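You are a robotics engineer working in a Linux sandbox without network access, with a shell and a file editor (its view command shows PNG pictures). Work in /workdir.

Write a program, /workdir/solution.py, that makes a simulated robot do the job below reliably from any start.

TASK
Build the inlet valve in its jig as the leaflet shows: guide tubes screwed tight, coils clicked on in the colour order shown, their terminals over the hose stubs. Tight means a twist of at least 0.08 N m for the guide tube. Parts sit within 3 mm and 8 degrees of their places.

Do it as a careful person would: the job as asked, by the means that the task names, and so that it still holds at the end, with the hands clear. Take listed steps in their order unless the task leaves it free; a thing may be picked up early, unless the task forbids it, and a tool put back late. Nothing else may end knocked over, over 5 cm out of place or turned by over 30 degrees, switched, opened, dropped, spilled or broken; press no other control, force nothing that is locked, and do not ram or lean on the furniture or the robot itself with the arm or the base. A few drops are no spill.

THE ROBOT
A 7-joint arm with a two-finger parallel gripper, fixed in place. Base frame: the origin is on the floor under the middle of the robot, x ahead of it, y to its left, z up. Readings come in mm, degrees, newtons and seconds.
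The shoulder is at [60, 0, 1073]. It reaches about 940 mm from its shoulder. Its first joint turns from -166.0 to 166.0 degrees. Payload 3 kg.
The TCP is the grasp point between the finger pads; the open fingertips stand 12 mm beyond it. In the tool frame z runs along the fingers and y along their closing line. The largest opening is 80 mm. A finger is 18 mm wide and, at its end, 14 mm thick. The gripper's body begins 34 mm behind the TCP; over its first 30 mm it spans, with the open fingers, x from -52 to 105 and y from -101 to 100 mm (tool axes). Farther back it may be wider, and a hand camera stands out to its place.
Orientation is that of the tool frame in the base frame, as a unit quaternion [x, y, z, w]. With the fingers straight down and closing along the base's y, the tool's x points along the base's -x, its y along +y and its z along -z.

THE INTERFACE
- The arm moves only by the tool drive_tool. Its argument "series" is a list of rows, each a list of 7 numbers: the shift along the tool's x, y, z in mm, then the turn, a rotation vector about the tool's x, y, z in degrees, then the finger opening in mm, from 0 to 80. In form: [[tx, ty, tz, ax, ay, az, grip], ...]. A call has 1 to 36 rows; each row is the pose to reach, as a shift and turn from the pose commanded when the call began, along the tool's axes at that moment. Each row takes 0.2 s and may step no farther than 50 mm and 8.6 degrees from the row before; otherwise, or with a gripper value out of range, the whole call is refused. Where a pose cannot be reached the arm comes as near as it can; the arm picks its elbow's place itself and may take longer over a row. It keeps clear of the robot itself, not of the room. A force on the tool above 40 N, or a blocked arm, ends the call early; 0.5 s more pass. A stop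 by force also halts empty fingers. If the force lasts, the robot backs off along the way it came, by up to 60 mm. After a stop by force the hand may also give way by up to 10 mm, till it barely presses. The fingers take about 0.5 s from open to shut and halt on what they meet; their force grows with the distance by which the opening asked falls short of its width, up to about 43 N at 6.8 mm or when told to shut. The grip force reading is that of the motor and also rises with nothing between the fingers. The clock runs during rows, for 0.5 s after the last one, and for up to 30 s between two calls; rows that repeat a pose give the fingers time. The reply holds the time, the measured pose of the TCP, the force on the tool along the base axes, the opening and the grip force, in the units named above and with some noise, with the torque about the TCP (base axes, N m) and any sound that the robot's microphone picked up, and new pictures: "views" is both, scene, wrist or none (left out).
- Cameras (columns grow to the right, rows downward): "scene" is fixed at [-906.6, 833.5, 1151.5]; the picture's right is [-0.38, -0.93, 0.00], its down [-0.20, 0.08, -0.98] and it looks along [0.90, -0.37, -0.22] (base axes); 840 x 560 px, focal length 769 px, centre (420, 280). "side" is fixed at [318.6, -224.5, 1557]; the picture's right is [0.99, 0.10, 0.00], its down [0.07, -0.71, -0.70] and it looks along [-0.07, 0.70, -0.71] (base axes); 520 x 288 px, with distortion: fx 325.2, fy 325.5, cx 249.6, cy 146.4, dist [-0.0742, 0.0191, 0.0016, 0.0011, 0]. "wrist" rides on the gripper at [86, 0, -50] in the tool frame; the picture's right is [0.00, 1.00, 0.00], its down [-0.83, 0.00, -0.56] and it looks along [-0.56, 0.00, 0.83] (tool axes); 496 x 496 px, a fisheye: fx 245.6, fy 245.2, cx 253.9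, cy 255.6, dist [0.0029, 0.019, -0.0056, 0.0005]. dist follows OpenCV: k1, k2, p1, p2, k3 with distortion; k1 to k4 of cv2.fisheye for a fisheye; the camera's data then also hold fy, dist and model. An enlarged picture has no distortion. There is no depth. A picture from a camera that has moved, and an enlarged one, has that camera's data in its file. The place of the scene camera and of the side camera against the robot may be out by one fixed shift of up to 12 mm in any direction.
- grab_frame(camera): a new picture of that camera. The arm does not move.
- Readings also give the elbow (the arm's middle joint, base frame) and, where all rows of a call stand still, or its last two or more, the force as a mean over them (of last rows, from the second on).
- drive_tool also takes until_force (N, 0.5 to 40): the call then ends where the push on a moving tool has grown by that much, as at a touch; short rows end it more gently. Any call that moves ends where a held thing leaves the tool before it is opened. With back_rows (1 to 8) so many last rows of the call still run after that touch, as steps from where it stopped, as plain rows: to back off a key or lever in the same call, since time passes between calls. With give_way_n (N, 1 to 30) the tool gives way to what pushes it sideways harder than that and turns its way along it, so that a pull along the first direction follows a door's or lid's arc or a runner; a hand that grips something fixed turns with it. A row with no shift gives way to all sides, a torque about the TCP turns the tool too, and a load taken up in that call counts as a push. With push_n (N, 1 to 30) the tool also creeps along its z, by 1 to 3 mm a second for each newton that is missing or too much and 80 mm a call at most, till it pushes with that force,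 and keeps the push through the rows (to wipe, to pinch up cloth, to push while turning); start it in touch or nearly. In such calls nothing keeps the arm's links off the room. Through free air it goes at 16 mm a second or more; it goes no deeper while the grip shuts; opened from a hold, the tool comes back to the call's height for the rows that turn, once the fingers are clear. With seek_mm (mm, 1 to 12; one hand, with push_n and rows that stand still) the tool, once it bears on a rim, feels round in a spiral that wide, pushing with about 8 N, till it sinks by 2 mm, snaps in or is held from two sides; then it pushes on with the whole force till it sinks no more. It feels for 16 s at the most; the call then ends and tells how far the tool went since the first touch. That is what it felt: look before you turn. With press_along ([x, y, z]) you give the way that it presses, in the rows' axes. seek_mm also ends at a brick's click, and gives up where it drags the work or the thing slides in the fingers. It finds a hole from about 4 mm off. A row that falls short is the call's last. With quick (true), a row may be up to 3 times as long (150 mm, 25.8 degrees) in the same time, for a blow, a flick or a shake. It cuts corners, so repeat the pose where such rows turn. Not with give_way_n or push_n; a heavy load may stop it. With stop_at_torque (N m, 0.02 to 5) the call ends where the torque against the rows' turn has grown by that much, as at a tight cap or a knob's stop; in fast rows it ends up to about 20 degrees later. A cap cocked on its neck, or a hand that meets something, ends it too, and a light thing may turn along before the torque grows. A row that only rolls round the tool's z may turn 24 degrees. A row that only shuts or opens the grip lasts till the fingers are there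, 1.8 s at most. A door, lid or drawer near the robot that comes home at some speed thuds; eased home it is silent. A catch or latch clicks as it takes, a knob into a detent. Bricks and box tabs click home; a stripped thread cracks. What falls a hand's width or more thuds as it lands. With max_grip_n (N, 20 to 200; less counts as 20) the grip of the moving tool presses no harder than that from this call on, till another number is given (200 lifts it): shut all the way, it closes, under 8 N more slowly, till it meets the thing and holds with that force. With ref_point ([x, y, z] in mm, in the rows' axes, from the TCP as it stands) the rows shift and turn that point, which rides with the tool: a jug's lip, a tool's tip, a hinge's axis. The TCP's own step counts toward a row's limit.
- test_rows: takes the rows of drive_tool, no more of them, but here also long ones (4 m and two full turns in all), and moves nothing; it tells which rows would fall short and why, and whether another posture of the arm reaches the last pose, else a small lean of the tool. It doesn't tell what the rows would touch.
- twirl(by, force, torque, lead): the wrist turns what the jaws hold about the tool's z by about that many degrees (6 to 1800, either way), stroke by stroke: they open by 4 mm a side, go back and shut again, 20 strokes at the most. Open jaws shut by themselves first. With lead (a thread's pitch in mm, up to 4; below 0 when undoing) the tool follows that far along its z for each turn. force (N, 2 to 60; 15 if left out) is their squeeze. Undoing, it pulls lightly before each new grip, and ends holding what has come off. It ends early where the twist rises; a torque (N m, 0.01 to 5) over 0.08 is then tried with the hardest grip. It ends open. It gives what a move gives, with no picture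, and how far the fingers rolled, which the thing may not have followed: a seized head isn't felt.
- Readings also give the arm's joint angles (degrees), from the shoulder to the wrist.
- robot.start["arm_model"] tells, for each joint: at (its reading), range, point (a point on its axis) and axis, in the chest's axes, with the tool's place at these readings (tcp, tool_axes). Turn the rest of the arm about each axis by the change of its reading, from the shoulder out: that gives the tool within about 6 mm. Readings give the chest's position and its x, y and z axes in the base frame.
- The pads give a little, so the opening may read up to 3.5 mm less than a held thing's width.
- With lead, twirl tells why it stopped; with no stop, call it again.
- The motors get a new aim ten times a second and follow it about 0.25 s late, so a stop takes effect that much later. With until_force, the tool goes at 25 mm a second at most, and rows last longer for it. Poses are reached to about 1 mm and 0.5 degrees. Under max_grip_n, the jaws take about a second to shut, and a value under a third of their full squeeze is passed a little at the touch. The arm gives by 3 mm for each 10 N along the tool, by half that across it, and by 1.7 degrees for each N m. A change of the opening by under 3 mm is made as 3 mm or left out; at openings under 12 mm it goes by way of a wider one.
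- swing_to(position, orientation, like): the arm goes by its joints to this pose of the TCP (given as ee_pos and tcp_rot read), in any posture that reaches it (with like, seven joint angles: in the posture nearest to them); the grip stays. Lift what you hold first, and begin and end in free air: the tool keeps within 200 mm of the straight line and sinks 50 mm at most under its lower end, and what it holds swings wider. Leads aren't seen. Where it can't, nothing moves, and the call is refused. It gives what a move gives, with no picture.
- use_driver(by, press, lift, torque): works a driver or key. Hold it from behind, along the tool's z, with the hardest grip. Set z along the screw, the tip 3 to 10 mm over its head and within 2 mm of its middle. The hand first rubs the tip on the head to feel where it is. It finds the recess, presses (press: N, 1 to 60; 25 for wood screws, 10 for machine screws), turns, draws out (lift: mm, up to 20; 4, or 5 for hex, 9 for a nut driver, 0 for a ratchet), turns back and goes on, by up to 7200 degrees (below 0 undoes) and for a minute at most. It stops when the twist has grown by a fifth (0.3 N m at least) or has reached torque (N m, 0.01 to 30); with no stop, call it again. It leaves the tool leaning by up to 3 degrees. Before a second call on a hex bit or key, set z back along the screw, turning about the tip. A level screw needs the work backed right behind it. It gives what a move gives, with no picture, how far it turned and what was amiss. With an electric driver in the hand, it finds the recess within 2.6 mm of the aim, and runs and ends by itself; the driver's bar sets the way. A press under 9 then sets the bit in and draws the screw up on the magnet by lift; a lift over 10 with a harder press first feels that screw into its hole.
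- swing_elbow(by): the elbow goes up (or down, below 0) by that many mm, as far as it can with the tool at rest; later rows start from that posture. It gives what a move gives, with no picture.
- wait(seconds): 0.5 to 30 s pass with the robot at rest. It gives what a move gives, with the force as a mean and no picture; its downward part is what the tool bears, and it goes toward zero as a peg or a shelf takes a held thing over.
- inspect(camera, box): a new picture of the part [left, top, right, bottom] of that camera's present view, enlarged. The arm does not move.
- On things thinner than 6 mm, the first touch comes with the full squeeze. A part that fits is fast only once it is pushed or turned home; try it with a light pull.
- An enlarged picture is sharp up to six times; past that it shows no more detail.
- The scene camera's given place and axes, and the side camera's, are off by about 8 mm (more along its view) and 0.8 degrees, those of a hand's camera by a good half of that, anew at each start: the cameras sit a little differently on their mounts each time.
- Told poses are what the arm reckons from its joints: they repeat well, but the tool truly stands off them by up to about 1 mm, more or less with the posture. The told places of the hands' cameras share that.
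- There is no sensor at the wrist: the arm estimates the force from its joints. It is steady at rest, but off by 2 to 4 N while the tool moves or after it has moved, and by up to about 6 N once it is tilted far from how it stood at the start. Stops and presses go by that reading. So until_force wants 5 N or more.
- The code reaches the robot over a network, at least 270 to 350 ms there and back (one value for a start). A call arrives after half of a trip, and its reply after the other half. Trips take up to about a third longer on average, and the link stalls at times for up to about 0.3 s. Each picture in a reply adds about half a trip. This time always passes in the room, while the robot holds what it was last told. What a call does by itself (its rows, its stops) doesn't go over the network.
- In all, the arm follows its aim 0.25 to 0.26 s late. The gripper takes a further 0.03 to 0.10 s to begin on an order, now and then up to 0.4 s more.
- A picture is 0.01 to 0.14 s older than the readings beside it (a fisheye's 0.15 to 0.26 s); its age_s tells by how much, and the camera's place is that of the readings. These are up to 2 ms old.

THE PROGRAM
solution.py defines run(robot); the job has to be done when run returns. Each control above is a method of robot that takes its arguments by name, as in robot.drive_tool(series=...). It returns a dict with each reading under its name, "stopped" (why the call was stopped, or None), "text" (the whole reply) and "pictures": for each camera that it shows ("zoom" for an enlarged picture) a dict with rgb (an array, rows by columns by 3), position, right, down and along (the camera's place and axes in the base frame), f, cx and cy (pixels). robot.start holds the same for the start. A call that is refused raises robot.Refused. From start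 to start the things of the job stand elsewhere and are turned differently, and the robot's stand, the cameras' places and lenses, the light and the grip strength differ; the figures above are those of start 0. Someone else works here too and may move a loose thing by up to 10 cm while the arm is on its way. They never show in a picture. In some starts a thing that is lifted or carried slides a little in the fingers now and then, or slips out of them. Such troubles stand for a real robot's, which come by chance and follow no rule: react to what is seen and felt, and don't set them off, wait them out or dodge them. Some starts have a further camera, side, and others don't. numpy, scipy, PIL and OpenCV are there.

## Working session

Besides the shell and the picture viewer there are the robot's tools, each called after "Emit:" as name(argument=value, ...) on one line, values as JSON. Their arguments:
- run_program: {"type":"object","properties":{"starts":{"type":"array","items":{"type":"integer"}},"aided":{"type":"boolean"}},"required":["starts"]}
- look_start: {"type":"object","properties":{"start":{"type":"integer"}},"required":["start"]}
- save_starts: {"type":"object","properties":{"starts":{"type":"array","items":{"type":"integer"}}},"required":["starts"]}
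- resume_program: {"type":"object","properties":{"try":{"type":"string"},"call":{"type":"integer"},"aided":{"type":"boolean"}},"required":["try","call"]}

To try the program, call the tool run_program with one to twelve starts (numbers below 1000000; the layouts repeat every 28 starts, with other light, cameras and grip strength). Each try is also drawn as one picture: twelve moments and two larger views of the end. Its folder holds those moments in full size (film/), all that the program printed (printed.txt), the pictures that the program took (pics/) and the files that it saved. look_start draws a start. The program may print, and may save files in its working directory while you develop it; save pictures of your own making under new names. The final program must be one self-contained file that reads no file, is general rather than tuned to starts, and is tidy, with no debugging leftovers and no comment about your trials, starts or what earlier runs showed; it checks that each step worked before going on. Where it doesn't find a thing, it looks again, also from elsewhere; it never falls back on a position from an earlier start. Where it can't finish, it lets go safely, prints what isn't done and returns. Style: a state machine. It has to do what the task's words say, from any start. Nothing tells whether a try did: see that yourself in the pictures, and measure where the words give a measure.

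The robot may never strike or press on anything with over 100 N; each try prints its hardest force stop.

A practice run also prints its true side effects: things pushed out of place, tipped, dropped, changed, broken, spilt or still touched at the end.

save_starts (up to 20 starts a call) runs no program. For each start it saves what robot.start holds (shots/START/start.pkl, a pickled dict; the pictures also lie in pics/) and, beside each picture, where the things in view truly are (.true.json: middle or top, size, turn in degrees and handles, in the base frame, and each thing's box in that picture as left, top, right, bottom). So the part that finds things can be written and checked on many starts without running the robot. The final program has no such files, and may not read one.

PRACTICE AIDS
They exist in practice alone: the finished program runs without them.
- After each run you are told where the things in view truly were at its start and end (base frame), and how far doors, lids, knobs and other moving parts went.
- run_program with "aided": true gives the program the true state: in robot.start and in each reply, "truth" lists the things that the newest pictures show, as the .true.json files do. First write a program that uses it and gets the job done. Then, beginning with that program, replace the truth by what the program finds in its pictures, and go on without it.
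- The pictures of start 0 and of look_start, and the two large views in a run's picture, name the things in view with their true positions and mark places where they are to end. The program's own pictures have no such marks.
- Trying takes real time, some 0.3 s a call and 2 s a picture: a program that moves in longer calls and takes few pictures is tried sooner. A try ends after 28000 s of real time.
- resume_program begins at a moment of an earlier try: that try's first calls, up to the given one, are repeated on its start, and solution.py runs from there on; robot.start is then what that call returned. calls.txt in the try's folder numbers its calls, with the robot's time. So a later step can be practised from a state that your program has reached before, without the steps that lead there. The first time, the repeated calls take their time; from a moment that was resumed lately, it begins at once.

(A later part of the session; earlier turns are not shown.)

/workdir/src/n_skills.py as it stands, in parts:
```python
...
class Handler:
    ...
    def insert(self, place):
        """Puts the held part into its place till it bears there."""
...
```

```bash
cd /workdir && cat src/i_parts.py src/m_finder.py src/g_room.py
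```

```text
# ---------------------------------------------------------------------------------------------------------------------
# The kinds of parts and the ways to hold them
# ---------------------------------------------------------------------------------------------------------------------

FINGER_MARGIN, HAND_MARGIN, ARM_MARGIN = 1.2, 6.0, 15.0
SPARE_OPENINGS = (14.0, 6.0)


@dataclass
class Face:
    """Where the pads can press on a part: the closing line, the width along it and points midway between the pads."""
    closing: np.ndarray
    width: float
    points: np.ndarray


@dataclass
class Grips:
    """Tool poses in a part's frame, each with the part's width between the pads and a cost."""
    tools: np.ndarray
    widths: np.ndarray
    costs: np.ndarray

    def __getitem__(self, index):
        return Grips(self.tools[index], self.widths[index], self.costs[index])

    def __len__(self):
        return len(self.costs)

    @staticmethod
    def joined(groups):
        return Grips(*(np.concatenate(column) for column in zip(*((g.tools, g.widths, g.costs) for g in groups))))

    def turned(self, step):
        """These grips all round the part's axis."""
        return Grips.joined([Grips(spin(yaw) @ self.tools, self.widths, self.costs) for yaw in range(0, 360, step)])


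def side(radius, low, high):
    return Face(Y, 2 * radius, grid([0], [0], np.arange(low, high + 0.1)))


def face_grips(face, solids, middle):
    """The grips on a face that give the pads a long contact and keep the hand off the rest of the part."""
    base = aligning(Y, face.closing)
    flat = face.points @ base
    low, high, step = flat.min(0) - 15, flat.max(0) + 15, 0.9 if face.width < 20 else 2.5
    places = grid(np.arange(low[0], high[0], step), [flat[0, 1]], np.arange(low[2], high[2], 3.0)) @ base.T
    groups = []
    for lean in range(0, 360, 6):
        rotation = base @ turn(Y * lean)
        local = ((face.points - places[:, None]) @ rotation)[..., ::2] - [0, (FINGER_TIP + PAD_TOP) / 2]
        on_pad = (np.abs(local) < [PAD_HALF - 0.5, (FINGER_TIP - PAD_TOP) / 2 - 0.5]).all(-1)
        weights = on_pad[..., None] / np.maximum(on_pad.sum(1), 1)[:, None, None]
        centre = (local * weights).sum(1)
        length = np.sqrt(12 * ((local - centre[:, None]) ** 2 * weights).sum((1, 2)))
        costs = (0.2 * np.maximum(14 - length, 0) + 0.08 * np.linalg.norm(centre, axis=1)
                 + 0.02 * np.linalg.norm(places - middle, axis=1))
        tools = np.tile(pose(rotation), (len(places), 1, 1))
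        tools[:, :3, 3] = places
        groups.append(Grips(tools, np.full(len(places), face.width), costs)[length >= 5.5])
    grips = Grips.joined(groups)
    grips = grips[tool_clearance(solids, grips.tools, finger_points(face.width + 4)) > 1.5]
    return grips[tool_clearance(solids, grips.tools, PALM_POINTS) > 4]


@dataclass(eq=False)
class Kind:
    """A kind of part.

    period is its symmetry about z, 0 if it is round, and twin a turn that leaves it looking the same. rests are its
    tilts on a flat top, each with the flips needed to stand it up from there, and leans its tilts against the board's
    rim. Let go at a tilt of up to slack, it still drops into a rest. It can be held by its faces, and well enough to
    be fetched out of a corner by its pinches. It goes into the valve held by its first face with the TCP at top_height.
    A fit to pictures of it has a support of at least least_support.
    """
    name: str
    shape: Shape
    solids: list
    period: int
    rests: list
    slack: float
    faces: list
    pinches: list
    top_height: float
    least_support: float
    leans: tuple = ()
    twin: np.ndarray = None

    def __post_init__(self):
        self.rests = [(flips, self.resting(turn(tilt))) for flips, tilt in self.rests]

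    def resting(self, rotation):
        return pose(rotation, -Z * (self.shape.corners @ rotation.T)[:, 2].min())

    def grips_on(self, faces):
        grips = Grips.joined([face_grips(face, self.solids, self.shape.middle) for face in faces])
        if not self.period:
            return grips.turned(15)
        return Grips.joined([grips, Grips(grips.tools @ spin(180), grips.widths, grips.costs)])

    @cached_property
    def grips(self):
        return self.grips_on(self.faces)

    @cached_property
    def loose_grips(self):
        return self.grips_on(self.pinches)

    @cached_property
    def top_grips(self):
        """The grips from straight above by which the part is put into the valve."""
        face = self.faces[0]
        tool = pose(turn(Z * (heading(face.closing) - 90)) @ DOWN, Z * self.top_height)
        return Grips(tool[None], np.array([face.width]), np.zeros(1)).turned(180 if self.period else 15)

    def levelled(self, frame):
        """The same pose, with a round part turned about its axis so that its y is level."""
        level = np.cross(Z, frame[:3, 2])
        if self.period or np.linalg.norm(level) < 0.02:
            return frame
        return frame @ spin(heading(level @ frame[:3, :3]) - 90)

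    def twins(self, frame):
        """The poses that look the same as the given one, that nearest to a rest first."""
        frames = [frame] if self.twin is None else [frame, frame @ self.twin]
        return sorted(map(self.levelled, frames), key=lambda twin: round(self.nearest_rest(twin)[2]))

    def nearest_rest(self, frame):
        """The flips and the frame of the rest nearest to a pose, and the angle between the two."""
        offs = [angle(self.levelled(frame)[2, :3], rest[2, :3]) for _, rest in self.rests]
        return *self.rests[int(np.argmin(offs))], min(offs)

    def flips(self, frame):
        """How many flips the part needs; one that leans counts as a little worse than its nearest rest."""
        flips, _, off = self.nearest_rest(frame)
        return flips + 0.5 * (off > 4)

    def release(self, rest, frame, slack):
        """A rest, tilted by some degrees toward a pose: let go like this, the part drops into the rest."""
        up, now = rest[2, :3], self.levelled(frame)[2, :3]
        return self.resting(rest[:3, :3] @ turn(unit(np.cross(now, up)) * min(slack, angle(up, now))))

    def toppled(self, frame, floor):
        """The rest on a floor of the given height into which the part drops from a pose."""
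        frame = self.twins(frame)[0]
        rest = self.nearest_rest(frame)[1]
        return pose(aligning(frame[:3, :3] @ rest[2, :3], Z) @ frame[:3, :3], [*frame[:2, 3], floor + rest[2, 3]])

    @cached_property
    def orientations(self):
        """Rotations that cover every way in which the part can lie."""
        spins = [turn(Z * yaw) for yaw in (range(0, self.period, 12) if self.period else [0])]
        return np.array([aligning(Z, axis) @ about for axis in sphere_points(280) for about in spins])


def patch(xs, ys, zs):
    return grid(*(np.arange(low, high + 0.1, 1.5) for low, high in (xs, ys, zs)))


def end_to_end(length, low_radius, high_radius):
    """The pinch between opposite rims of a round part's two ends."""
    low, high = np.array([0, -low_radius, 0]), np.array([0, high_radius, length])
    return Face(unit(high - low), np.linalg.norm(high - low), (low + high) / 2 + patch((-4.5, 4.5), (0, 0), (0, 0)))


TAB = Face(Y, 4.0, patch((-6, 6), (0, 0), (14, 26)))
BASKET, CUP, PIN, STEM = side(10, 0, 13), side(7.45, 4, 19), side(5, 1, 27), side(7.3, 20, 52)
YOKE = Face(X, 33.0, patch((0, 0), (-8.25, 8.25), (2, 29)))
COIL_ENDS = patch((-13.5, 13.5), (-13.5, 13.5), (15.5, 15.5))
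ENDS = Face(Z, 31.0, COIL_ENDS[np.linalg.norm(COIL_ENDS[:, :2], axis=1) > 8])

STRAINERS = Kind(
    "strainer", STRAINER, [drum(10, 0, 13.5), box((-7, 7), (-2, 2), (13.5, 26.6))], period=180, twin=spin(180),
    rests=[(0, 0 * Y), (1, 90 * Y), (1, -90 * X)], slack=15, faces=[TAB, BASKET, Face(X, 20.0, BASKET.points)],
    pinches=[Face(unit([1, way, 0]), 20.0, BASKET.points) for way in (-1, 1)] + [end_to_end(26.6, 0, 0)],
    top_height=27.5, least_support=0.42)
DIAPHRAGMS = Kind(
    "diaphragm", DIAPHRAGM, [drum(12, 0, 3.5), drum(7.45, 3.5, 19)], period=0,
    rests=[(0, 0 * Y), (1, 106.4 * Y), (2, 180 * Y)], leans=(40, 65, 130), slack=32, faces=[CUP],
    pinches=[end_to_end(19, 0, 0), Face(Y, 24.0, patch((-4, 4), (0, 0), (1, 3)))],
    top_height=24.5, least_support=0.4)
PLUNGERS = Kind(
    "plunger", PLUNGER, [drum(5, 0, 28)], period=0, twin=shift(z=28) @ pose(turn(Y * 180)),
    rests=[(0, 0 * Y), (1, 90 * Y)], leans=(55,), slack=0, faces=[PIN],
    pinches=[end_to_end(28, 0, 0), end_to_end(28, 5, 5), Face(turn(X * 25) @ Y, 19.5, PIN.points)],
    top_height=24.0, least_support=0.47)
TUBES = Kind(
    "guide tube", TUBE, [drum(12, 0, 7.7), drum(15.3, 7.7, 19.5), drum(7.3, 19.5, 54.4)], period=0,
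    rests=[(0, 0 * Y), (1, 102.5 * Y)], leans=(79, 126), slack=6, faces=[STEM],
    pinches=[end_to_end(54.4, 0, 0), end_to_end(54.4, 12, 6.5), Face(turn(X * 20) @ Y, 22.0, STEM.points)],
    top_height=42.0, least_support=0.32)
COILS = Kind(
    "coil", COIL, [box((-15.25, 15.25), (-15.25, 15.25), (0, 31)), box((-16.5, 16.5), (-9, 9), (1, 30)),
                   box((-10, 10), (-20.5, -15), (16.5, 29.2)), box((-5.5, 5.5), (-29.6, -20), (19.6, 26.3))],
    period=360, rests=[(0, 0 * Y), (1, -90 * X), (1, 53 * X), (2, 90 * Y), (2, -90 * Y), (2, 180 * Y)], slack=15,
    faces=[YOKE, ENDS], pinches=[Face(unit([1, way, 0]), 43.0, side(0, 2, 29).points) for way in (-1, 1)],
    top_height=29.0, least_support=0.37)


@dataclass(eq=False)
class Part:
    kind: Kind
    frame: np.ndarray
    colour: str = None
    fitted: bool = False
    seen: bool = True

    @property
    def middle(self):
        return carry(self.frame, self.kind.shape.middle)

    @property
    def solids(self):
        return [solid.placed(self.frame) for solid in self.kind.solids]


SPOTS = grid(np.arange(-540, 541, PATCH), np.arange(-160, 321, PATCH), [0])
WIDE_TILES = grid(np.arange(-344, 345, 172), [-92, 102], [0])
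CLOSE_TILES = grid(np.arange(-480, 481, 120), [-130, -10, 110, 230], [0])


class Finder:
    """Finds parts on the board and the table."""

    def __init__(self, eyes, room):
        self.eyes, self.room = eyes, room

    def locate(self, part, span):
        """Looks at a part from close by and takes its pose; tells whether it is there."""
        kind, radius = part.kind, part.kind.shape.radius + 25
        views = self.eyes.views(part.middle, radius, 190, 2, part)
        if not views:
            return False
        frame, score = Recogniser(part, views, self.room).locate(span)
        if score < 0.6 * kind.least_support:
            return False
        front = -frame[:3, 1] * (kind is COILS)
        unseen_front = kind is COILS and max(front @ unit(view.eye - part.middle) for view in views) < 0.1
        if unseen_front or score < kind.least_support + 0.1 or kind.flips(frame) % 1 or len(views) < 2:
            views += self.eyes.views(part.middle, radius, 190, 1, part, views, front)
            part.frame = frame if score > kind.least_support else part.frame
            frame, score = Recogniser(part, views, self.room).locate(span)
        if score < kind.least_support or part.colour and colour_of(Part(kind, frame), views) != part.colour:
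            return False
        part.frame = frame
        return True

    def sweep(self, tiles, radius, distance, wanted, spare):
        """Looks over some tiles for the wanted parts, following up a few false suggestions for each kind."""
        room, views = self.room, []
        for tile in tiles:
            views += self.eyes.views(carry(room.board, tile), radius, distance, 2 + (len(tiles) == 1))
        covered = np.linalg.norm(SPOTS[:, None] - tiles, axis=2).min(1) < radius
        search = Search(views, room, carry(room.board, SPOTS[covered]))
        for (kind, colour), count in wanted.items():
            rejected = []
            for frame in search.suggestions(kind, colour) if search.patches else ():
                part = Part(kind, frame, colour)
                if room.occupied(part.middle) or any(np.linalg.norm(part.middle - spot) < 8 for spot in rejected):
                    continue
                if self.locate(part, 12 if colour else 8) and not room.occupied(part.middle):
                    room.parts.append(part)
                    count -= 1
                else:
                    rejected.append(part.middle)
                if not count or len(rejected) > spare:
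                    break

    def sweeps(self, hint):
        """Sweeps of rising thoroughness, beginning where a missing part was last thought to be, if anywhere."""
        middle = np.zeros(3)
        if hint is not None:
            middle = carry(inverse(self.room.board), hint) * [1, 1, 0]
            yield middle[None], 150, 340, 3
        yield WIDE_TILES, 150, 340, 7
        tiles = CLOSE_TILES[[not self.room.occupied(point + 80 * Z) for point in carry(self.room.board, CLOSE_TILES)]]
        for group in np.array_split(tiles[np.argsort(np.linalg.norm(tiles - middle, axis=1))], 5):
            yield group, 105, 250, 3

    def find(self, needed, hint):
        """Searches till the room knows as many loose parts as needed of each kind and colour."""
        for tiles, radius, distance, spare in self.sweeps(hint):
            missing = +Counter({sort: count - len(self.room.loose(*sort)) for sort, count in needed.items()})
            if not missing:
                break
            self.sweep(tiles, radius, distance, missing, spare)


# ---------------------------------------------------------------------------------------------------------------------
# Clearances
# ---------------------------------------------------------------------------------------------------------------------


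@dataclass
class Solid:
    """A box, or a cylinder along its z, for clearance checks."""
    frame: np.ndarray
    half: tuple
    round: bool = False

    def placed(self, frame):
        return Solid(frame @ self.frame, self.half, self.round)

    def distance(self, points):
        x, y, z = np.abs(np.tensordot(self.frame[:3, :3].T, points - self.frame[:3, 3], (1, -1)))
        if self.round:
            x, y = np.hypot(x, y), -np.inf
        x, y, z = x - self.half[0], y - self.half[1], z - self.half[2]
        outside = np.sqrt(np.maximum(x, 0) ** 2 + np.maximum(y, 0) ** 2 + np.maximum(z, 0) ** 2)
        return outside + np.minimum(np.maximum(np.maximum(x, y), z), 0)


def box(xs, ys, zs):
    ends = np.array([xs, ys, zs], float)
    return Solid(shift(*ends.mean(1)), tuple(np.abs(np.diff(ends)[:, 0]) / 2))


def drum(radius, low, high, x=0.0):
    return Solid(shift(x, 0, (low + high) / 2), (radius, radius, (high - low) / 2), True)


def skin(xs, ys, zs, step):
    """Points on the faces of a box."""
    points = grid(*(np.linspace(a, b, int(np.ceil(abs(b - a) / step)) + 1) for a, b in (xs, ys, zs)))
    return points[((points == points.min(0)) | (points == points.max(0))).any(1)]


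def with_radius(points, radius=0.0):
    return np.c_[points, np.full(len(points), radius)]


FINGER_TIP, PAD_TOP, PAD_HALF = 12.0, -5.0, 9.0
PAD_POINTS = skin((-PAD_HALF, PAD_HALF), (0, 14), (PAD_TOP, FINGER_TIP), 4.7)
SHANK_POINTS = np.concatenate([skin((-10, 10), (low, high), (z, z), 5) for z, low, high in
                               ((-9, 6, 17), (-14, 8, 21), (-20, 11, 25), (-27, 11, 25))])
CAMERA_POINTS = carry(pose(turn(Y * -34.2), (92, 0, -69)), skin((-13.5, 13.5), (-13.5, 13.5), (-13, 13), 9))
PALM_POINTS = with_radius(skin((-19, 19), (-101, 101), (-34, -34), 10))
HAND_POINTS = np.concatenate([
    PALM_POINTS,
    with_radius(grid([0], np.linspace(-82, 82, 11), [-53]), 20),
    with_radius(grid([0], np.linspace(-72, 72, 7), [-80, -110]), 31),
    with_radius(skin((-52, -30), (-25, 25), (-50, -90), 12)),
    with_radius(CAMERA_POINTS),
    with_radius(np.array([[45.0, 0, -92], [65, 0, -83]]), 9),
    with_radius(grid([0], [0], [-115, -140, -165]), 47),
])
HAND_CORNERS = HAND_POINTS[np.unique((sphere_points(400) @ HAND_POINTS[:, :3].T + HAND_POINTS[:, 3]).argmax(1))]


def finger_points(opening):
    one = np.concatenate([PAD_POINTS, SHANK_POINTS]) + Y * opening / 2
    return with_radius(np.concatenate([one, one * [1, -1, 1]]))


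def hand_points(opening):
    return np.concatenate([finger_points(opening), HAND_POINTS])


def clearance(solids, points, radii):
    """The least distance from each set of spheres to the solids."""
    least = np.full(len(points), 60.0)
    if not len(points):
        return least
    middles = points.mean(1)
    extents = (np.linalg.norm(points - middles[:, None], axis=2) + radii).max(1)
    for solid in solids:
        near = solid.distance(middles) - extents < least
        if near.any():
            least[near] = np.minimum(least[near], (solid.distance(points[near]) - radii).min(1))
    return least


def tool_clearance(solids, tools, spheres):
    tools = np.asarray(tools).reshape(-1, 4, 4)
    return clearance(solids, spheres[:, :3] @ tools[:, :3, :3].transpose(0, 2, 1) + tools[:, None, :3, 3],
                     spheres[:, 3])


def arm_clearance(kinematics, solids, postures):
    """How far the wrist and the forearm stay from the solids, and the wrist and the hand from the robot's column."""
    points, axes, tools = kinematics.forward(postures)
    elbow, wrist, last = points[:, 3], points[:, 5], tools[:, :3, 3] - 207 * tools[:, :3, 2]
    spheres = [(last, 56), (last - 35 * tools[:, :3, 2], 52), (wrist, 60), (elbow, 85)]
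    spheres += [(wrist + side * 65 * axes[:, 5] - back * axes[:, 4], 56) for side in (-1, 1) for back in (0, 80)]
    spheres += [(wrist + share * (elbow - wrist), 72) for share in (0.4, 0.7)]
    centres, radii = np.stack([centre for centre, _ in spheres], 1), np.array([radius for _, radius in spheres])
    column = [drum(95, -360, 90).placed(shift(*kinematics.shoulder))]
    return np.min([clearance(solids, centres, radii), clearance(column, centres[:, :3], radii[:3]),
                   tool_clearance(column, tools, HAND_POINTS[::6])], axis=0)
```

```bash
cd /workdir && cat src/k_sight.py src/l_eyes.py src/h_hand.py
```

```text
# ---------------------------------------------------------------------------------------------------------------------
# Recognising parts
# ---------------------------------------------------------------------------------------------------------------------

CUBE_TURNS = [shift(z=15.5) @ pose(rotation) @ shift(z=-15.5) for rotation in Rotation.create_group("O").as_matrix()]
PATCH = 60.0


def resting_poses(kind, room, point, span, step):
    """Rotations and middles of the ways in which the part can rest near a point, or lean on the board's rim."""
    floors = np.unique(room.floor(point + grid([-span, 0, span], [-span, 0, span], [0])))
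    ways = [(floor, rest) for floor in floors for _, rest in kind.rests]
    ways += [(floor, kind.resting(turn(Y * tilt))) for floor in floors[:-1] for tilt in kind.leans]
    rotations, middles = [], []
    for floor, rest in ways:
        plain = not kind.period and abs(rest[2, 2]) > 0.99
        for yaw in [0] if plain else range(0, 360, step):
            rotations.append(turn(Z * yaw) @ rest[:3, :3])
            middles.append([*point[:2], floor + carry(rest, kind.shape.middle)[2]])
    return np.array(rotations), np.array(middles)


class Recogniser:
    """Finds the pose of one part in pictures of it."""

    def __init__(self, part, views, room):
        self.part, self.kind, self.shape, self.views, self.room = part, part.kind, part.kind.shape, views, room

    def plausibility(self, frame):
        """1, or less where the part would float or sink."""
        return 1 / (1 + (max(self.room.footing(self.kind, frame, self.part) - 2, 0) / 4) ** 2)

    def merit(self, frame, slack=0.3):
        return max(evidence(self.shape, frame, self.views, slack), 1) * self.plausibility(frame)

    def best_fit(self, frames, reaches=(2.2, 1.2, 0.7)):
        return max((fit(self.shape, frame, self.views, reaches) for frame in frames), key=self.merit)

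    def best_scanned(self, rotations, middles, offsets, tolerance, count):
        scores = scan(self.shape, rotations, middles, offsets, self.views, tolerance)
        return best_poses(self.shape, rotations, middles, offsets, scores, count)

    def resting(self, point, span):
        steps = np.arange(-span, span + 0.1, 1.5)
        return self.best_scanned(*resting_poses(self.kind, self.room, point, span + 10, 10), grid(steps, steps, [0]),
                                 1.0, 4)

    def leaning(self, point):
        rotations, steps = self.kind.orientations, np.arange(-7.5, 7.6, 2.5)
        return self.best_scanned(rotations, np.tile(point, (len(rotations), 1)), grid(steps, steps, steps), 1.5, 5)

    def polished(self, frame):
        """The best of the poses close to a fitted one."""
        tilts, steps = np.arange(-12, 13, 3), np.arange(-5, 5.1)
        rotations, offsets = frame[:3, :3] @ turn(grid(tilts, tilts, [0])), grid(steps, steps, steps)
        middle = carry(frame, self.shape.middle)
        scores = scan(self.shape, rotations, np.tile(middle, (len(rotations), 1)), offsets, self.views, 0.7)
        nearby = [pose(rotations[k], middle + offsets[scores[k].argmax()] - rotations[k] @ self.shape.middle)
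                  for k in np.argsort(-scores.max(1))[:4]]
        return self.best_fit([frame] + nearby, (1.2, 0.7, 0.5))

    def settled(self, frame):
        """A pose that is nearly one of the part's rests, made exactly so."""
        frame = self.kind.twins(frame)[0]
        _, rest, off = self.kind.nearest_rest(frame)
        middle = carry(frame, self.shape.middle)
        if off > 6 or abs(middle[2] - self.room.floor(middle) - carry(rest, self.shape.middle)[2]) > 2.5:
            return frame
        level = nudged(frame, np.r_[0, 0, 0, rotvec(aligning(frame[:3, :3] @ rest[2, :3], Z))], middle)
        level = fit(self.shape, level, self.views, (0.8, 0.5), LEVEL)
        if self.merit(level) < 0.7 * self.merit(frame):
            return frame
        return moved(level, Z * (self.room.floor(middle) + rest[2, 3] - level[2, 3]))

    def locate(self, span):
        """The part's pose within span mm of where it is thought to be, and its support."""
        frame = self.best_fit(self.resting(self.part.middle, span) + [self.part.frame])
        score = support(self.shape, frame, self.views)
        if score < 0.6 or self.kind.flips(self.kind.twins(frame)[0]) % 1:
            centre = carry(frame, self.shape.middle) if score > 0.4 else self.part.middle
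            frame = self.best_fit([frame] + self.leaning(centre))
        if self.kind is COILS:
            turns = sorted((frame @ about for about in CUBE_TURNS), key=lambda turned: -self.merit(turned, 0.6))
            frame = self.best_fit([frame] + turns[:4])
        frame = self.settled(self.polished(frame))
        return frame, support(self.shape, frame, self.views)


def refit(kind, frame, views):
    """A part's pose fitted anew from close by, at the same tilt; a round part keeps its turn about its axis."""
    shape, steps = kind.shape, np.arange(-6, 6.1, 0.75)
    rotations = turn(np.arange(-12, 13, 3)[:, None] * Z) @ frame[:3, :3]
    middles, offsets = np.tile(carry(frame, shape.middle), (len(rotations), 1)), grid(steps, steps, [0])
    starts = [frame] + best_poses(shape, rotations, middles, offsets,
                                  scan(shape, rotations, middles, offsets, views, 0.7), 1)
    fits = [fit(shape, start, views, (2, 1.2, 0.7, 0.5), LEVEL if len(views) > 1 else SLIDING) for start in starts]
    best = max(fits, key=lambda fitted: evidence(shape, fitted, views))
    return best if kind.period else pose(aligning(frame[:3, 2], best[:3, 2]) @ frame[:3, :3], best[:3, 3])


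def refit_in_hand(shape, frame, tool, views):
    """The pose of a held part that may have slid along the fingers and turned between their pads."""
    pivot, across, along = carry(tool, Z * (FINGER_TIP + PAD_TOP) / 2), tool[:3, 1], tool[:3, 2]
    turned = np.array([nudged(frame, np.r_[0, 0, 0, across * by], pivot) for by in range(-60, 61, 3)])
    rotations, middles = turned[:, :3, :3], turned[:, :3, :3] @ shape.middle + turned[:, :3, 3]
    offsets = np.arange(-10, 16, 0.7)[:, None] * along
    starts = [frame] + best_poses(shape, rotations, middles, offsets,
                                  scan(shape, rotations, middles, offsets, views, 0.6), 3)
    levers = [np.radians(np.cross(across, carry(start, shape.middle) - pivot)) for start in starts]
    fits = [fit(shape, start, views, (1.2, 0.7, 0.5), np.c_[np.r_[along, 0, 0, 0], np.r_[lever, across]])
            for start, lever in zip(starts, levers)]
    return max(fits, key=lambda fitted: evidence(shape, fitted, views) * (1.2 if fitted is fits[0] else 1))


def colour_of(part, views):
    """The colour that shows most on a part."""
    shape = part.kind.shape
    points = carry(part.frame, shape.middle + 0.8 * (shape.points[::5] - shape.middle))[None]
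    return max(views[0].tints, key=lambda colour: sum(sample(view.tints[colour], view.project(points)).mean()
                                                      for view in views))


def clearest_views(views, spot, count):
    """The views that show a whole patch best."""
    points = spot + grid([-PATCH / 2, 0, PATCH / 2], [-PATCH / 2, 0, PATCH / 2], [3, 22])
    rated = [(3 * view.blocked(points).mean() - view.scale(spot) + angle(view.eye - spot, Z) / 100, view)
             for view in views if view.inside(view.project(points)).mean() > 0.9]
    return [view for _, view in sorted(rated, key=lambda entry: entry[0])[:count]]


class Search:
    """Suggests where parts are, from pictures of square patches of the workplace."""

    CELL, RIM = 2.5, 3
    RING = np.abs(np.linalg.norm(grid(range(-RIM, RIM + 1), range(-RIM, RIM + 1)), axis=1) - RIM).reshape(7, 7) < 0.6

    def __init__(self, views, room, spots):
        self.room = room
        self.patches = [(spot, clear) for spot in spots if len(clear := clearest_views(views, spot, 4)) > 1]
        steps = np.arange(-PATCH / 2 - (self.RIM - 0.5) * self.CELL, PATCH / 2 + self.RIM * self.CELL, self.CELL)
        self.side = len(steps)
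        self.offsets = grid(steps, steps, [0]) @ room.board[:3, :3].T

    def vacant(self, spot, margin):
        """The cells of a patch, without its rim, that lie clear of everything known."""
        places = spot + self.offsets
        places[:, 2] = self.room.floor(places) + 7
        free = np.min([thing.distance(places) for thing in self.room.things()], 0) > margin
        return free & np.pad(np.ones((self.side - 2 * self.RIM,) * 2, bool), self.RIM).ravel()

    def by_colour(self, colour):
        """The places at which the pictures agree on a colour, each with its pictures, the likeliest first."""
        found = []
        for spot, views in self.patches:
            places, vacant = spot + self.offsets, self.vacant(spot, 3)
            places[:, 2] = self.room.floor(places)
            share = 0
            for height in (10, 20, 30):
                pixels = [view.project(places + Z * height).reshape(self.side, -1, 2) for view in views]
                agreed = np.mean([sample(view.tints[colour], at) for view, at in zip(views, pixels)], 0) ** 3
                share = share + cv2.GaussianBlur(agreed, (0, 0), 8 / self.CELL).ravel() * vacant
            found.append((share.max(), places[share.argmax()], views))
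        return [entry[1:] for entry in sorted(found, key=lambda entry: -entry[0]) if entry[0] > 0.03]

    def by_outline(self, kind):
        """Poses at which the part's outline fits the pictures clearly better than beside them, the likeliest first."""
        found = []
        for spot, views in self.patches:
            rotations, middles = resting_poses(kind, self.room, spot, 0.8 * PATCH, 12)
            scores = scan(kind.shape, rotations, middles, self.offsets, views, 1.6).reshape(-1, self.side, self.side)
            scores -= (0.4 * ndimage.maximum_filter(scores, footprint=self.RING[None])
                       + 0.3 * ndimage.correlate(scores, self.RING[None] / self.RING.sum()))
            scores = scores.reshape(len(rotations), -1) * self.vacant(spot, 4)
            for _ in range(3):
                r, o = np.unravel_index(scores.argmax(), scores.shape)
                frame = pose(rotations[r], middles[r] + self.offsets[o] - rotations[r] @ kind.shape.middle)
                found.append((scores[r, o], frame, views))
                scores[:, np.linalg.norm(self.offsets - self.offsets[o], axis=1) < 10] = 0
        rated = []
        for score, frame, views in sorted(found, key=lambda entry: -entry[0])[:24]:
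            recogniser = Recogniser(Part(kind, frame), views, self.room)
            frame = recogniser.best_fit([frame], (3, 2, 1.2))
            rated.append((score + 0.5 * support(kind.shape, frame, views) * recogniser.plausibility(frame), frame))
        return [frame for _, frame in sorted(rated, key=lambda entry: -entry[0])]

    def suggestions(self, kind, colour):
        """Poses that a part may have, the likeliest first."""
        if not colour:
            yield from self.by_outline(kind)
            return
        for place, views in self.by_colour(colour):
            recogniser = Recogniser(Part(kind, shift(*place)), views, self.room)
            yield recogniser.best_fit(recogniser.resting(place, 24))


# ---------------------------------------------------------------------------------------------------------------------
# Looking about
# ---------------------------------------------------------------------------------------------------------------------

CALIBRATION_SIGHTS = ((0, 55, 260), (0, 34, 200), (0, 2, 220), (-80, 34, 210), (80, 34, 210), (170, 30, 220))
ROLLS = (70, -70, 40, -40)


class Eyes:
    """Takes the hand camera to places and looks."""

    def __init__(self, hand, room, planner):
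        self.hand, self.room, self.planner = hand, room, planner

    def look(self, point, radius, without=None):
        """A picture of a place, knowing what may hide things in it."""
        view = self.hand.look(point, radius)
        view.blockers += [(part.kind.shape, part.frame) for part in self.room.parts
                          if part is not without and view.inside(view.project(part.middle), -150)]
        view.blockers += [(BODY, self.room.body), (SLAB, self.room.board), (LEAFLET, self.room.leaflet)]
        return view

    def look_twice(self, point, radius, without=None):
        """Pictures of a place with the hand rolled about its axis, if there is room for that, and as it stands."""
        hand, start, views = self.hand, self.hand.aim, []
        low, high, now = hand.kinematics.low[6], hand.kinematics.high[6], hand.posture[6]
        for roll in sorted(ROLLS, key=lambda roll: abs(now + roll - (low + high) / 2) - 3 * abs(roll)):
            way = np.array([start @ spin(roll * share) for share in np.linspace(0.1, 1, 10)])
            if low + 15 < now + roll < high - 15 and self.planner.margins(way, hand.opening).min() > 2:
                hand.glide(way[-1])
                views.append(self.look(point, radius, without))
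                hand.glide(start)
                break
        return views + [self.look(point, radius, without)]

    def go_to_sight(self, point, distance, yaw, pitch):
        """Points the camera at a place from about the given side; tells whether it got there."""
        out = heading(self.room.board[:3, 1])
        changes = grid([0, 20, -20, 40, -40], [0, 10, -10])
        tools = np.array([self.hand.aimed(point, distance, out + yaw + a, pitch + b) for a, b in changes])
        postures, costs = self.planner.reach(tools)
        costs += np.abs(changes).sum(1) / 10 + tightness(self.planner.margins(tools, OPEN) - 8)
        for k in np.argsort(costs)[:min(3, np.isfinite(costs).sum())]:
            with suppress(NoWay):
                self.planner.travel(tools[k], postures[k])
                return True
        return False

    def views(self, point, radius, distance, count, without=None, shun=(), side=np.zeros(3)):
        """Pictures of a place from directions well apart, away from those of the shunned views and toward a side."""
        tools, postures, costs, sights = self.planner.viewpoints(point, distance, without)
        views = []
        while len(views) < count:
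            total = costs + np.abs(postures - self.hand.posture).max(1) / 200 - 5 * sights @ side
            for others, apart, weight in ((views, 38, 0.25), (shun, 30, 0.1)):
                for view in others:
                    between = np.degrees(np.arccos(np.clip(sights @ unit(view.eye - point), -1, 1)))
                    total += weight * np.maximum(apart - between, 0)
            k = total.argmin()
            if np.isinf(total[k]):
                break
            costs[k] = np.inf
            with suppress(NoWay):
                self.planner.travel(tools[k], postures[k])
                views.append(self.look(point, radius, without))
        return views

    def find_body(self, yaw, pitch):
        """Finds the board's edges and the valve body from above; tells whether the body showed."""
        room = self.room
        if not self.go_to_sight(room.board[:3, 3], 400, yaw, pitch):
            return False
        board = settle_board(room.board, self.hand.look(room.board[:3, 3], 520))
        board, score = locate_body(board, [self.hand.look(carry(board, BODY.middle), 130)], 14)
        if score > 0.4:
            room.board = board
            room.move_body(board)
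        return score > 0.4

    def find_leaflet(self, yaw):
        """Finds the leaflet's pose; tells whether it showed."""
        board = self.room.board
        if not self.go_to_sight(carry(board, [0, 260, 130]), 430, yaw, 52):
            return False
        view = self.hand.look(carry(board, [0, 250, 110]), 420)
        leaflet = fit(LEAFLET, search_leaflet(board, [view]), [view], (14, 10, 6, 4, 2))
        seen = support(LEAFLET, leaflet, [view], 1.5) > 0.55
        if seen:
            self.room.leaflet = leaflet
        return seen

    def read_leaflet(self, yaw):
        """The coils' colours in the leaflet's order, or None."""
        panel = carry(self.room.leaflet, PANEL)
        if not self.go_to_sight(panel, 330, yaw, 50):
            return None
        return read_colours(self.room.leaflet, self.hand.look(panel, 70))

    def calibrate(self):
        """Finds how the hand camera sits, from sights of the valve body; tells whether they agree."""
        hand, room = self.hand, self.room
        views, frames = [], []
        for yaw, pitch, distance in CALIBRATION_SIGHTS:
            if self.go_to_sight(carry(room.body, BODY.middle), distance, yaw, pitch):
                view = hand.look(carry(room.body, BODY.middle), 115)
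                frame, score = locate_body(room.body, [view], 24 if yaw else 14)
                if score > 0.4:
                    views.append(view)
                    frames.append(frame)
        if len(views) < 4:
            return False
        rows = np.concatenate([np.c_[np.eye(3), -view.frame[:3, :3]] for view in views])
        solution = np.linalg.lstsq(rows, np.concatenate([frame[:3, 3] for frame in frames]), rcond=None)[0]
        correction = hand.correction @ shift(*solution[3:])
        for view in views:
            view.frame = view.told @ correction
        body = pose(frames[1][:3, :3], solution[:3])
        body, hand.correction = calibrate(BODY, body, views, correction, (3, 2, 1.2, 0.8, 0.5))
        room.board = room.body = body
        return min(support(BODY, body, [view]) for view in views) > 0.35

    def centre_camera(self):
        """Refines the calibration for close work: as the hand rolls about its axis, the body must seem to stay put."""
        hand, room, planner = self.hand, self.room, self.planner
        for height in (90, 120, 150, 180):
            tools = np.array([room.body @ spin(yaw) @ pose(DOWN, Z * height) for yaw in range(0, 360, 15)])
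            if planner.margins(tools, hand.opening).min() > 2:
                break
        postures, costs = planner.reach(tools)
        k = (costs + np.abs(postures[:, 6] - (hand.kinematics.low[6] + hand.kinematics.high[6]) / 2) / 10).argmin()
        planner.travel(tools[k], postures[k])
        rows, places = [], []
        for roll in (-135, -45, 45, 135):
            hand.glide(tools[k] @ spin(roll))
            body = fit(BODY, room.body, [self.look(carry(room.body, Z * SEAT_RIM), 80)], (2, 1.2, 0.7, 0.5), LEVEL)
            rows.append(np.c_[np.eye(2), -hand.tool[:2, :2]])
            places.append(body[:2, 3])
        off = np.linalg.lstsq(np.concatenate(rows), np.concatenate(places), rcond=None)[0][2:]
        hand.correction = inverse(MOUNT) @ shift(*off) @ hand.camera


# ---------------------------------------------------------------------------------------------------------------------
# The robot
# ---------------------------------------------------------------------------------------------------------------------

CAMERA_LEAN = 34.19
MOUNT = pose(turn(Y * -CAMERA_LEAN) @ turn(Z * 90), (86.0, 0.0, -50.2))
OPEN = 80.0


class Trouble(Exception):
    """A step did not work."""


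class NoWay(Trouble):
    """The arm did not get to a pose; another one may do."""


class Dropped(Trouble):
    """The held part has left the fingers."""


def finger_blockers(opening):
    """The hand as the hand camera sees it."""
    fingers = [block((-9.5, 9.5), sorted((side * (opening / 2 + a), side * (opening / 2 + b))), zs)
               for side in (-1, 1) for a, b, zs in ((-0.5, 15, (-6, 12.5)), (7, 21, (-16, -6)), (9, 26, (-34, -16)))]
    return Shape(*fingers, block((-21, 21), (-102, 102), (-90, -33)), step=100)


class Hand:
    """The robot's controls, with all poses in the frame of the hand camera's pictures."""

    def __init__(self, robot):
        self.robot = robot
        self.kinematics = Kinematics(robot.start)
        self.lens = View(robot.start["pictures"]["wrist"])
        self.correction = np.eye(4)
        self.biases = [np.zeros(3)]
        self.grip, self.least_opening, self.sounds = OPEN, -np.inf, []
        self.read(robot.start)
        self.aim = self.tool

    @property
    def bias(self):
        """The steady difference between the tool's place in the pictures and in the readings."""
        return np.mean(self.biases[1:][-20:] or self.biases, 0)

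    @property
    def camera(self):
        return MOUNT @ self.correction

    def read(self, reply):
        self.reply = reply
        self.reading = np.array(reply["ee_pos"], float)
        self.tool = pose(Rotation.from_quat(reply["tcp_rot"]).as_matrix(), self.reading + self.bias)
        self.posture = np.array(reply["joint angles"], float)
        self.opening = reply["opening"]
        self.stopped = reply["stopped"]
        if reply.get("heard"):
            self.sounds.append(reply["heard"])

    def look(self, point, radius):
        """An enlarged hand-camera picture that spans the given radius around a point, taken at rest."""
        if self.reading is not None:
            self.read(self.robot.wait(seconds=0.5))
            self.check_grip()
        lens = self.lens
        lens.frame = self.tool @ self.camera
        half = lens.focal[0] * np.arctan2(radius, np.linalg.norm(point - lens.eye))
        half = np.clip(half, lens.size.max() / 12, lens.size.min() / 2)
        middle = np.clip(lens.project(point), half, lens.size - half)
        reply = self.robot.inspect(camera="wrist", box=[*(middle - half).tolist(), *(middle + half).tolist()])
        view = View(reply["pictures"]["zoom"], self.correction)
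        told = view.told @ inverse(MOUNT)
        self.tool = pose(Rotation.from_matrix(told[:3, :3]).as_matrix(), told[:3, 3])
        if self.reading is not None:
            self.biases.append(self.tool[:3, 3] - self.reading)
            self.reading = None
        view.blockers = [(finger_blockers(self.opening), self.tool)]
        return view

    def aimed(self, point, distance, yaw, pitch):
        """The tool pose whose camera looks at a point, toward the yaw's heading and pitched up from straight down."""
        rotation = turn(Z * yaw) @ turn(Y * (CAMERA_LEAN - pitch)) @ DOWN
        return pose(rotation, point - rotation @ (self.camera[:3, 3] + distance * self.camera[:3, 2]))

    def swing(self, tool, posture):
        """Goes by the joints; tells whether the robot took the order."""
        try:
            self.read(self.robot.swing_to(position=(tool[:3, 3] - self.bias).tolist(), like=posture.tolist(),
                                          orientation=Rotation.from_matrix(tool[:3, :3]).as_quat().tolist()))
        except self.robot.Refused:
            return False
        self.arrive(tool)
        return True

    def glide(self, tool, step=20.0, **options):
        """Goes in a straight line, in rows of at most step mm."""
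        change = inverse(self.aim) @ tool
        row = np.r_[change[:3, 3], rotvec(change[:3, :3])]
        count = int(np.clip(np.ceil(max(np.linalg.norm(row[:3]) / step, np.linalg.norm(row[3:]) / 6)), 1, 36))
        rows = [[*(row * k / count).tolist(), float(self.grip)] for k in range(1, count + 1)]
        self.read(self.robot.drive_tool(series=rows, **options))
        self.arrive(tool)

    def arrive(self, tool):
        """Rows count from the commanded pose, which after a stop is where the tool stands."""
        self.aim = self.tool if self.stopped else tool
        self.check_grip()

    def check_grip(self):
        if self.opening < self.least_opening:
            self.least_opening = -np.inf
            raise Dropped("the part slipped out of the fingers")

    def feel(self, push, reach):
        """Feels for a hole under the held part and pushes it in."""
        self.read(self.robot.drive_tool(series=[[0.0] * 6 + [self.grip]] * 3, push_n=push, seek_mm=reach))
        self.arrive(self.tool)

    def twirl(self, by, force, torque, lead):
        """Turns what is between the jaws; tells why it stopped early, if it did."""
        self.read(self.robot.twirl(by=by, force=force, torque=torque, lead=lead))
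        self.aim, self.grip = self.tool, self.opening
        return self.stopped or ""

    def set_grip(self, opening, **options):
        self.grip = float(np.clip(opening, 0, OPEN))
        self.read(self.robot.drive_tool(series=[[0.0] * 6 + [self.grip]], **options))
```

```bash
cd /workdir && cat tools/lg.py | head -80; cat tools/dev.py | head -80; python3 - <<'E'
import sys; sys.path.insert(0,'tools')
E
```

```text
import sys,glob,pickle
sys.path.insert(0,'/workdir/tools')
from dev import *
g=load(); globals().update(g)
KN={k.name:k for k in (STRAINERS,DIAPHRAGMS,PLUNGERS,TUBES,COILS)}
def rundir(start): return sorted(glob.glob(f'/workdir/runs/*_start{start}'))[-1]
def getlog(start): return pickle.load(open(rundir(start)+'/log.pkl','rb'))
def room_of(e):
    room=Room(e['board']); room.body=e['body']; room.leaflet=e['leaflet']
    room.parts=[Part(KN[n],F,None,fitted) for n,F,fitted,cur in e['parts']]; room.current=next((p for p,q in zip(room.parts,e['parts']) if q[3]),None); return room
def view_of(e,without_current=True):
    v=mkview(e,e['corr']); room=room_of(e)
    v.blockers+=[(p.kind.shape,p.frame) for p in room.parts if not (without_current and p is room.current) and v.inside(v.project(p.middle),-150)]+[(BODY,e['body']),(SLAB,e['board'])]
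    return v
def show(start,ns,cols=5,size=380,body=False,plain=False):
    L=getlog(start); ims=[]; lab=[]
    for n in ns:
        e=L[n-1]; v=view_of(e); room=room_of(e); items=[]
        if e['held']: items.append((KN[e['held'][0]].shape,e['T']@e['held'][1]))
        elif room.current: items.append((room.current.kind.shape,room.current.frame))
        if body: items.append((BODY,e['body']))
        ims.append(overlay(v,[] if plain else items,up=1,gam=0.6)); lab.append(f"{n} {e['tag'][:40]}")
    montage(ims,cols,size,labels=lab)
if __name__=='__main__':
    a=sys.argv[1:]; fl={k:True for k in ('body','plain') if k in a}; a=[x for x in a if x not in fl]
    show(int(a[0]),[int(x) for x in a[1:]],**fl)
import sys,glob,pickle,json,time
def load(upto='z'):
    g={'__name__':'sol'}
    import types; m=types.ModuleType('sol'); sys.modules['sol']=m; g=m.__dict__
    for f in sorted(glob.glob('/workdir/src/*.py')):
        if f.split('/')[-1][0]<=upto: exec(compile(open(f).read(),f,'exec'),g)
    return {k:v for k,v in g.items() if not k.startswith('__')}
import numpy as np
np.set_printoptions(precision=2,suppress=True,linewidth=170)
def truth(i):
    th={}
    for f in glob.glob(f'/workdir/shots/{i%28}/pics/*.true.json'):
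        for t in json.load(open(f))['things']: th[(t['name'],tuple(t['centre']))]=t
    return list(th.values())
def start(i): return pickle.load(open(f'/workdir/shots/{i}/start.pkl','rb'))
def montage(ims,cols,size,out='/workdir/tmp/a.png',labels=None):
    from PIL import Image, ImageDraw
    h=int(size*max(im.shape[0]/im.shape[1] for im in ims))
    rows=(len(ims)+cols-1)//cols; M=Image.new('RGB',(cols*size,rows*h))
    for j,a in enumerate(ims):
        im=Image.fromarray(a); s=size/im.size[0]; im=im.resize((size,int(im.size[1]*s)),Image.LANCZOS)
        if labels: ImageDraw.Draw(im).text((3,3),str(labels[j]),fill='yellow')
        M.paste(im,((j%cols)*size,(j//cols)*h))
    M.save(out)
def overlay(view,items,up=2,gam=0.7):
    import cv2; g=sys.modules['sol']
    im=cv2.resize((255*(view.rgb/255.)**gam).astype(np.uint8),None,fx=up,fy=up,interpolation=cv2.INTER_CUBIC)
    for k,(shape,frame) in enumerate(items):
        p,t,w=g.visible_edges(shape,frame,view)
        for u in view.project(g.carry(frame,p)): cv2.circle(im,tuple(int(v) for v in np.round((u*up-0.5)*16)),int(16*min(1.5,max(1,up*.7))),[(255,0,255),(0,255,255),(255,255,0)][k%3],-1,cv2.LINE_AA,4)
    return im
def mkview(e,corr):
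    import cv2; g=sys.modules['sol']
    v=g.View(dict(rgb=cv2.imdecode(e['rgb'],1),right=e['told'][:3,0],down=e['told'][:3,1],along=e['told'][:3,2],position=e['told'][:3,3],f=e['f'],cx=e['c'][0],cy=e['c'][1]),corr)
    v.blockers=[(g.finger_blockers(e['opening']),e['T'])]; return v
class FakeRobot:
    class Refused(Exception): pass
    def __init__(s,i): s.start=start(i)
def true_board(i):
    g=sys.modules['sol']; th=truth(i)
    b=[t for t in th if t['name']=='inlet valve board']
    if b: return g.shift(b[0]['centre'][0],b[0]['centre'][1],754)@g.spin(b[0]['yaw'])
    b=[t for t in th if t['name']=='inlet valve body'][0]
    return g.shift(b['centre'][0],b['centre'][1],754)@g.spin(b['yaw'])@g.shift(0,9)
```

```bash
cd /workdir && cat exp/dbg.py; cat exp/e12.py; cat tools/pl.sh tools/mk.sh
```

```text
# ------------------------------------------------------------------ development logging
import pickle,time,traceback,sys,builtins
np.set_printoptions(precision=2,suppress=True,linewidth=170)
LOG=[]; CTX={'state':'','b':None}; _out=open('log.txt','w'); EVENTS=[]
def print(*a,**k):
    builtins.print(*a,**k,file=_out,flush=True)
    s=str(a[0])
    if s.split(':')[0] in State.__members__ or s.startswith('Not done'): EVENTS.append(s[:70])
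def _t():
    b=CTX['b']; return f"[{b.hand.reply['t']:.0f}]" if b else ''
def _b(p): return carry(inverse(CTX['b'].room.board),p).round(1)
def _things(r):
    t=r.get('truth') or []
    return t['things'] if isinstance(t,dict) else t
TRUE={}
_look=Hand.look
def look(self,point,radius):
    v=_look(self,point,radius); b=CTX['b']
    names=[f.name for f in traceback.extract_stack()[:-1]]
    LOG.append(dict(tag=CTX['state']+':'+'/'.join(n for n in names[-5:] if n not in ('look','w','views','<genexpr>','run','state')),T=self.tool,rgb=cv2.imencode('.jpg',v.rgb,[1,97])[1],told=v.told,f=v.focal[0],c=v.centre,opening=self.opening,point=np.array(point),t=self.reply['t'],truth=TRUE.get('last'),
        corr=self.correction,body=b.room.body,board=b.room.board,leaflet=b.room.leaflet,parts=[(p.kind.name,p.frame,p.fitted,p is b.part) for p in b.room.parts],held=(b.handler.part.kind.name,b.handler.held,None) if b.handler.part else None))
    return v
Hand.look=look
def wrap_(cls,name,after):
    f=getattr(cls,name)
    def w(self,*a,**k):
        pre=after(self,None,a,k,True); r=f(self,*a,**k); after(self,(r,pre),a,k,False); return r
    setattr(cls,name,w)
def _read(self,reply,_f=Hand.read):
    _f(self,reply)
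    if CTX['b'] and (reply['stopped'] or reply.get('heard')): print('     ',_t(),'stop:',reply['stopped'],'| heard',reply.get('heard'),'F',np.array(reply['ft_force']),'at',_b(self.tool[:3,3]),'open',self.opening,{k:v for k,v in reply.items() if k in('fingers rolled','strokes')})
Hand.read=_read
def a_loc(s,r,a,k,pre):
    p=a[0]
    if pre: return p.middle
    print('   locate',p.colour or '',p.kind.name,_b(r[1]),'->',r[0],_b(p.middle) if r[0] else '','tilt',round(angle(p.frame[:3,2],Z)),'sup',CTX.pop('sups',None),f'#{len(LOG)}')
wrap_(Finder,'locate',a_loc)
wrap_(Recogniser,'locate',lambda s,r,a,k,pre: None if pre else CTX.setdefault('sups',[]).append(round(float(r[0][1]),2)))
wrap_(Finder,'sweep',lambda s,r,a,k,pre: print('  sweep',len(a[0]),a[0][0],[(kd.name,c,n) for (kd,c),n in a[3].items()]) if pre else None)
_refit=refit
def refit(kind,frame,views):
    F=_refit(kind,frame,views); print('   refit',len(views),F[:3,3]-frame[:3,3],round(gap(F,frame)[1],1),np.array([support(kind.shape,F,[v]) for v in views]),f'#{len(LOG)}'); return F
_rih=refit_in_hand
def refit_in_hand(shape,frame,tool,views):
    F=_rih(shape,frame,tool,views); D=inverse(tool)@F@inverse(frame)@tool
    print('   in hand',round(D[2,3],1),round(rotvec(D[:3,:3])[1],1),'sup',round(support(shape,F,views),2),'open',CTX['b'].hand.opening,f'#{len(LOG)}'); return F
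wrap_(Handler,'check_hold',lambda s,r,a,k,pre: None if pre or not r[0] else (print('   SLID'),EVENTS.append('slid')))
def a_body(s,r,a,k,pre):
    if pre: return s.room.body
    d=inverse(r[1])@s.room.body; print('   body',d[:3,3],round(heading(d[:3,0]),2),round(support(BODY,s.room.body,a[0]),2),len(a[0]),f'#{len(LOG)}')
wrap_(Handler,'measure_body',a_body)
wrap_(Eyes,'centre_camera',lambda s,r,a,k,pre: s.hand.camera if pre else print('   centred by',(s.hand.camera-r[1])[:3,3]))
def a_ins(s,r,a,k,pre):
    if pre: return
    d=inverse(s.room.body@a[0].frame)@s.hand.tool@s.held; print('   inserted',d[:3,3],'F',s.hand.reply['ft_force'])
wrap_(Handler,'insert',a_ins)
def a_press(s,r,a,k,pre):
    if not pre: print('   pressed',a[0],(inverse(s.room.body)@s.hand.tool@s.held)[:3,3],s.hand.sounds)
wrap_(Handler,'press',a_press)
wrap_(Hand,'feel',lambda s,r,a,k,pre: (print('   FEEL from',_b(s.tool[:3,3])),CTX.__setitem__('feels',CTX.get('feels',0)+1)) if pre else print('   FEEL to',_b(s.tool[:3,3])))
def a_mis(s,r,a,k,pre):
    if pre: return
    p=a[0].part; d=inverse(s.room.body@a[0].frame)@p.frame; print('   misfit',np.round(r[0],1),d[:3,3],rotvec(d[:3,:3]).round(1),len(a[1]),'sup',round(support(p.kind.shape,p.frame,a[1]),2))
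wrap_(Handler,'misfit',a_mis)
wrap_(Builder,'accept',lambda s,r,a,k,pre: str(s.place) if pre else print('Done:',r[1]) if r[0] else None)
wrap_(Hand,'swing',lambda s,r,a,k,pre: None if pre or r[0] else print('   swing refused'))
for _s in State:
    if _s is not State.DONE:
        def _mk(n):
            f=getattr(Builder,n.lower())
            def state(self):
                CTX['b']=self; CTX['state']=n; x=''
                if n in('RESTAGE','GRASP'):
                    mv=self.move; x=f"{self.part.kind.name} {_b(self.part.middle)} tilt {angle(mv.frame[:3,2],Z):.0f} lean {angle(mv.station.tool[:3,2],-Z):.0f} w {mv.width:.0f}"+(f" to tilt {angle(mv.release[:3,2],Z):.0f}" if mv.release is not None else '')
                if n not in('CHOOSE','RELEASE','VERIFY','INSERT','LOCATE'): print(_t(),n,x,f'(real {time.time()-T0:.0f})')
                return f(self)
            setattr(Builder,n.lower(),state)
        _mk(_s.name)
class Spy:
    def __init__(s,r): s.r=r
    def __getattr__(s,n): return getattr(s.r,n)
    def inspect(s,**k):
        r=s.r.inspect(**k); TRUE['last']=_things(r); return r
T0=time.time(); _run=run
def run(robot):
    try: _run(Spy(robot))
    except Exception: print(traceback.format_exc()); raise
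    finally:
        pickle.dump(LOG,open('log.pkl','wb'))
        ev=[e for e in EVENTS if not e.startswith('Not done')]; nd=[e for e in EVENTS if e.startswith('Not done')]
        builtins.print('real',round(time.time()-T0),'pics',len(LOG),'feels',CTX.get('feels',0),'not done',len(nd),nd[:1],ev[:8],len(ev))

def info(b,tag): print('  >>',tag,(inverse(b.room.body)@b.hand.tool)[:3,3],round(heading((inverse(b.room.body)@b.hand.tool)[:3,0]),1),b.hand.reply['ft_force'],b.hand.reply['torque'],b.hand.reply['opening'],b.hand.stopped)
def truth(b):
    r=b.hand.robot.grab_frame(camera='wrist')
    print('     truth',[(t['name'],t.get('yaw')) for t in _things(r) if 'coil' in t['name'] or 'body' in t['name'] or 'strainer' in t['name']])
_fin=Builder.inspect
def fin(self):
    h=self.handler; hand=self.hand
    for k in (-2,0):
        part=self.places[k].part
        truth(self); h.grasp(part,self.planner.top_grasp(part)); T=hand.aim; info(self,'grasped')
        hand.glide(T@spin(9 if k else -20),stop_at_torque=0.4); info(self,'turned'); truth(self)
        h.let_go(h.width+3.5); truth(self)
    return _fin(self)
import zlib
_run2=run
def run(robot):
    if abs(robot.start['ee_pos'][0]-X0)<1e-6 or X0==0: Builder.inspect=fin
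    _run2(robot)
X0=0
#!/bin/bash
f=$(ls -d /workdir/runs/*_start$1 | tail -1)/log.txt
sed 's/stopped in row [0-9]*: the force on the tool changed by as much as was asked; the commanded pose now lies on the row.s line, as far along as the tool got/TOUCH/; s/chest position.*stopped/stopped/; s/; the commanded pose is now the measured one//' $f | cut -c1-${W:-200}
#!/bin/bash
# mk.sh upto-letter extra files...
cd /workdir; up=$1; shift
{ for f in src/*.py; do b=$(basename $f); [[ "${b:0:1}" > "$up" ]] || cat $f; done; cat "$@" </dev/null; } > solution.py
python3 -m py_compile solution.py && wc -l solution.py
```

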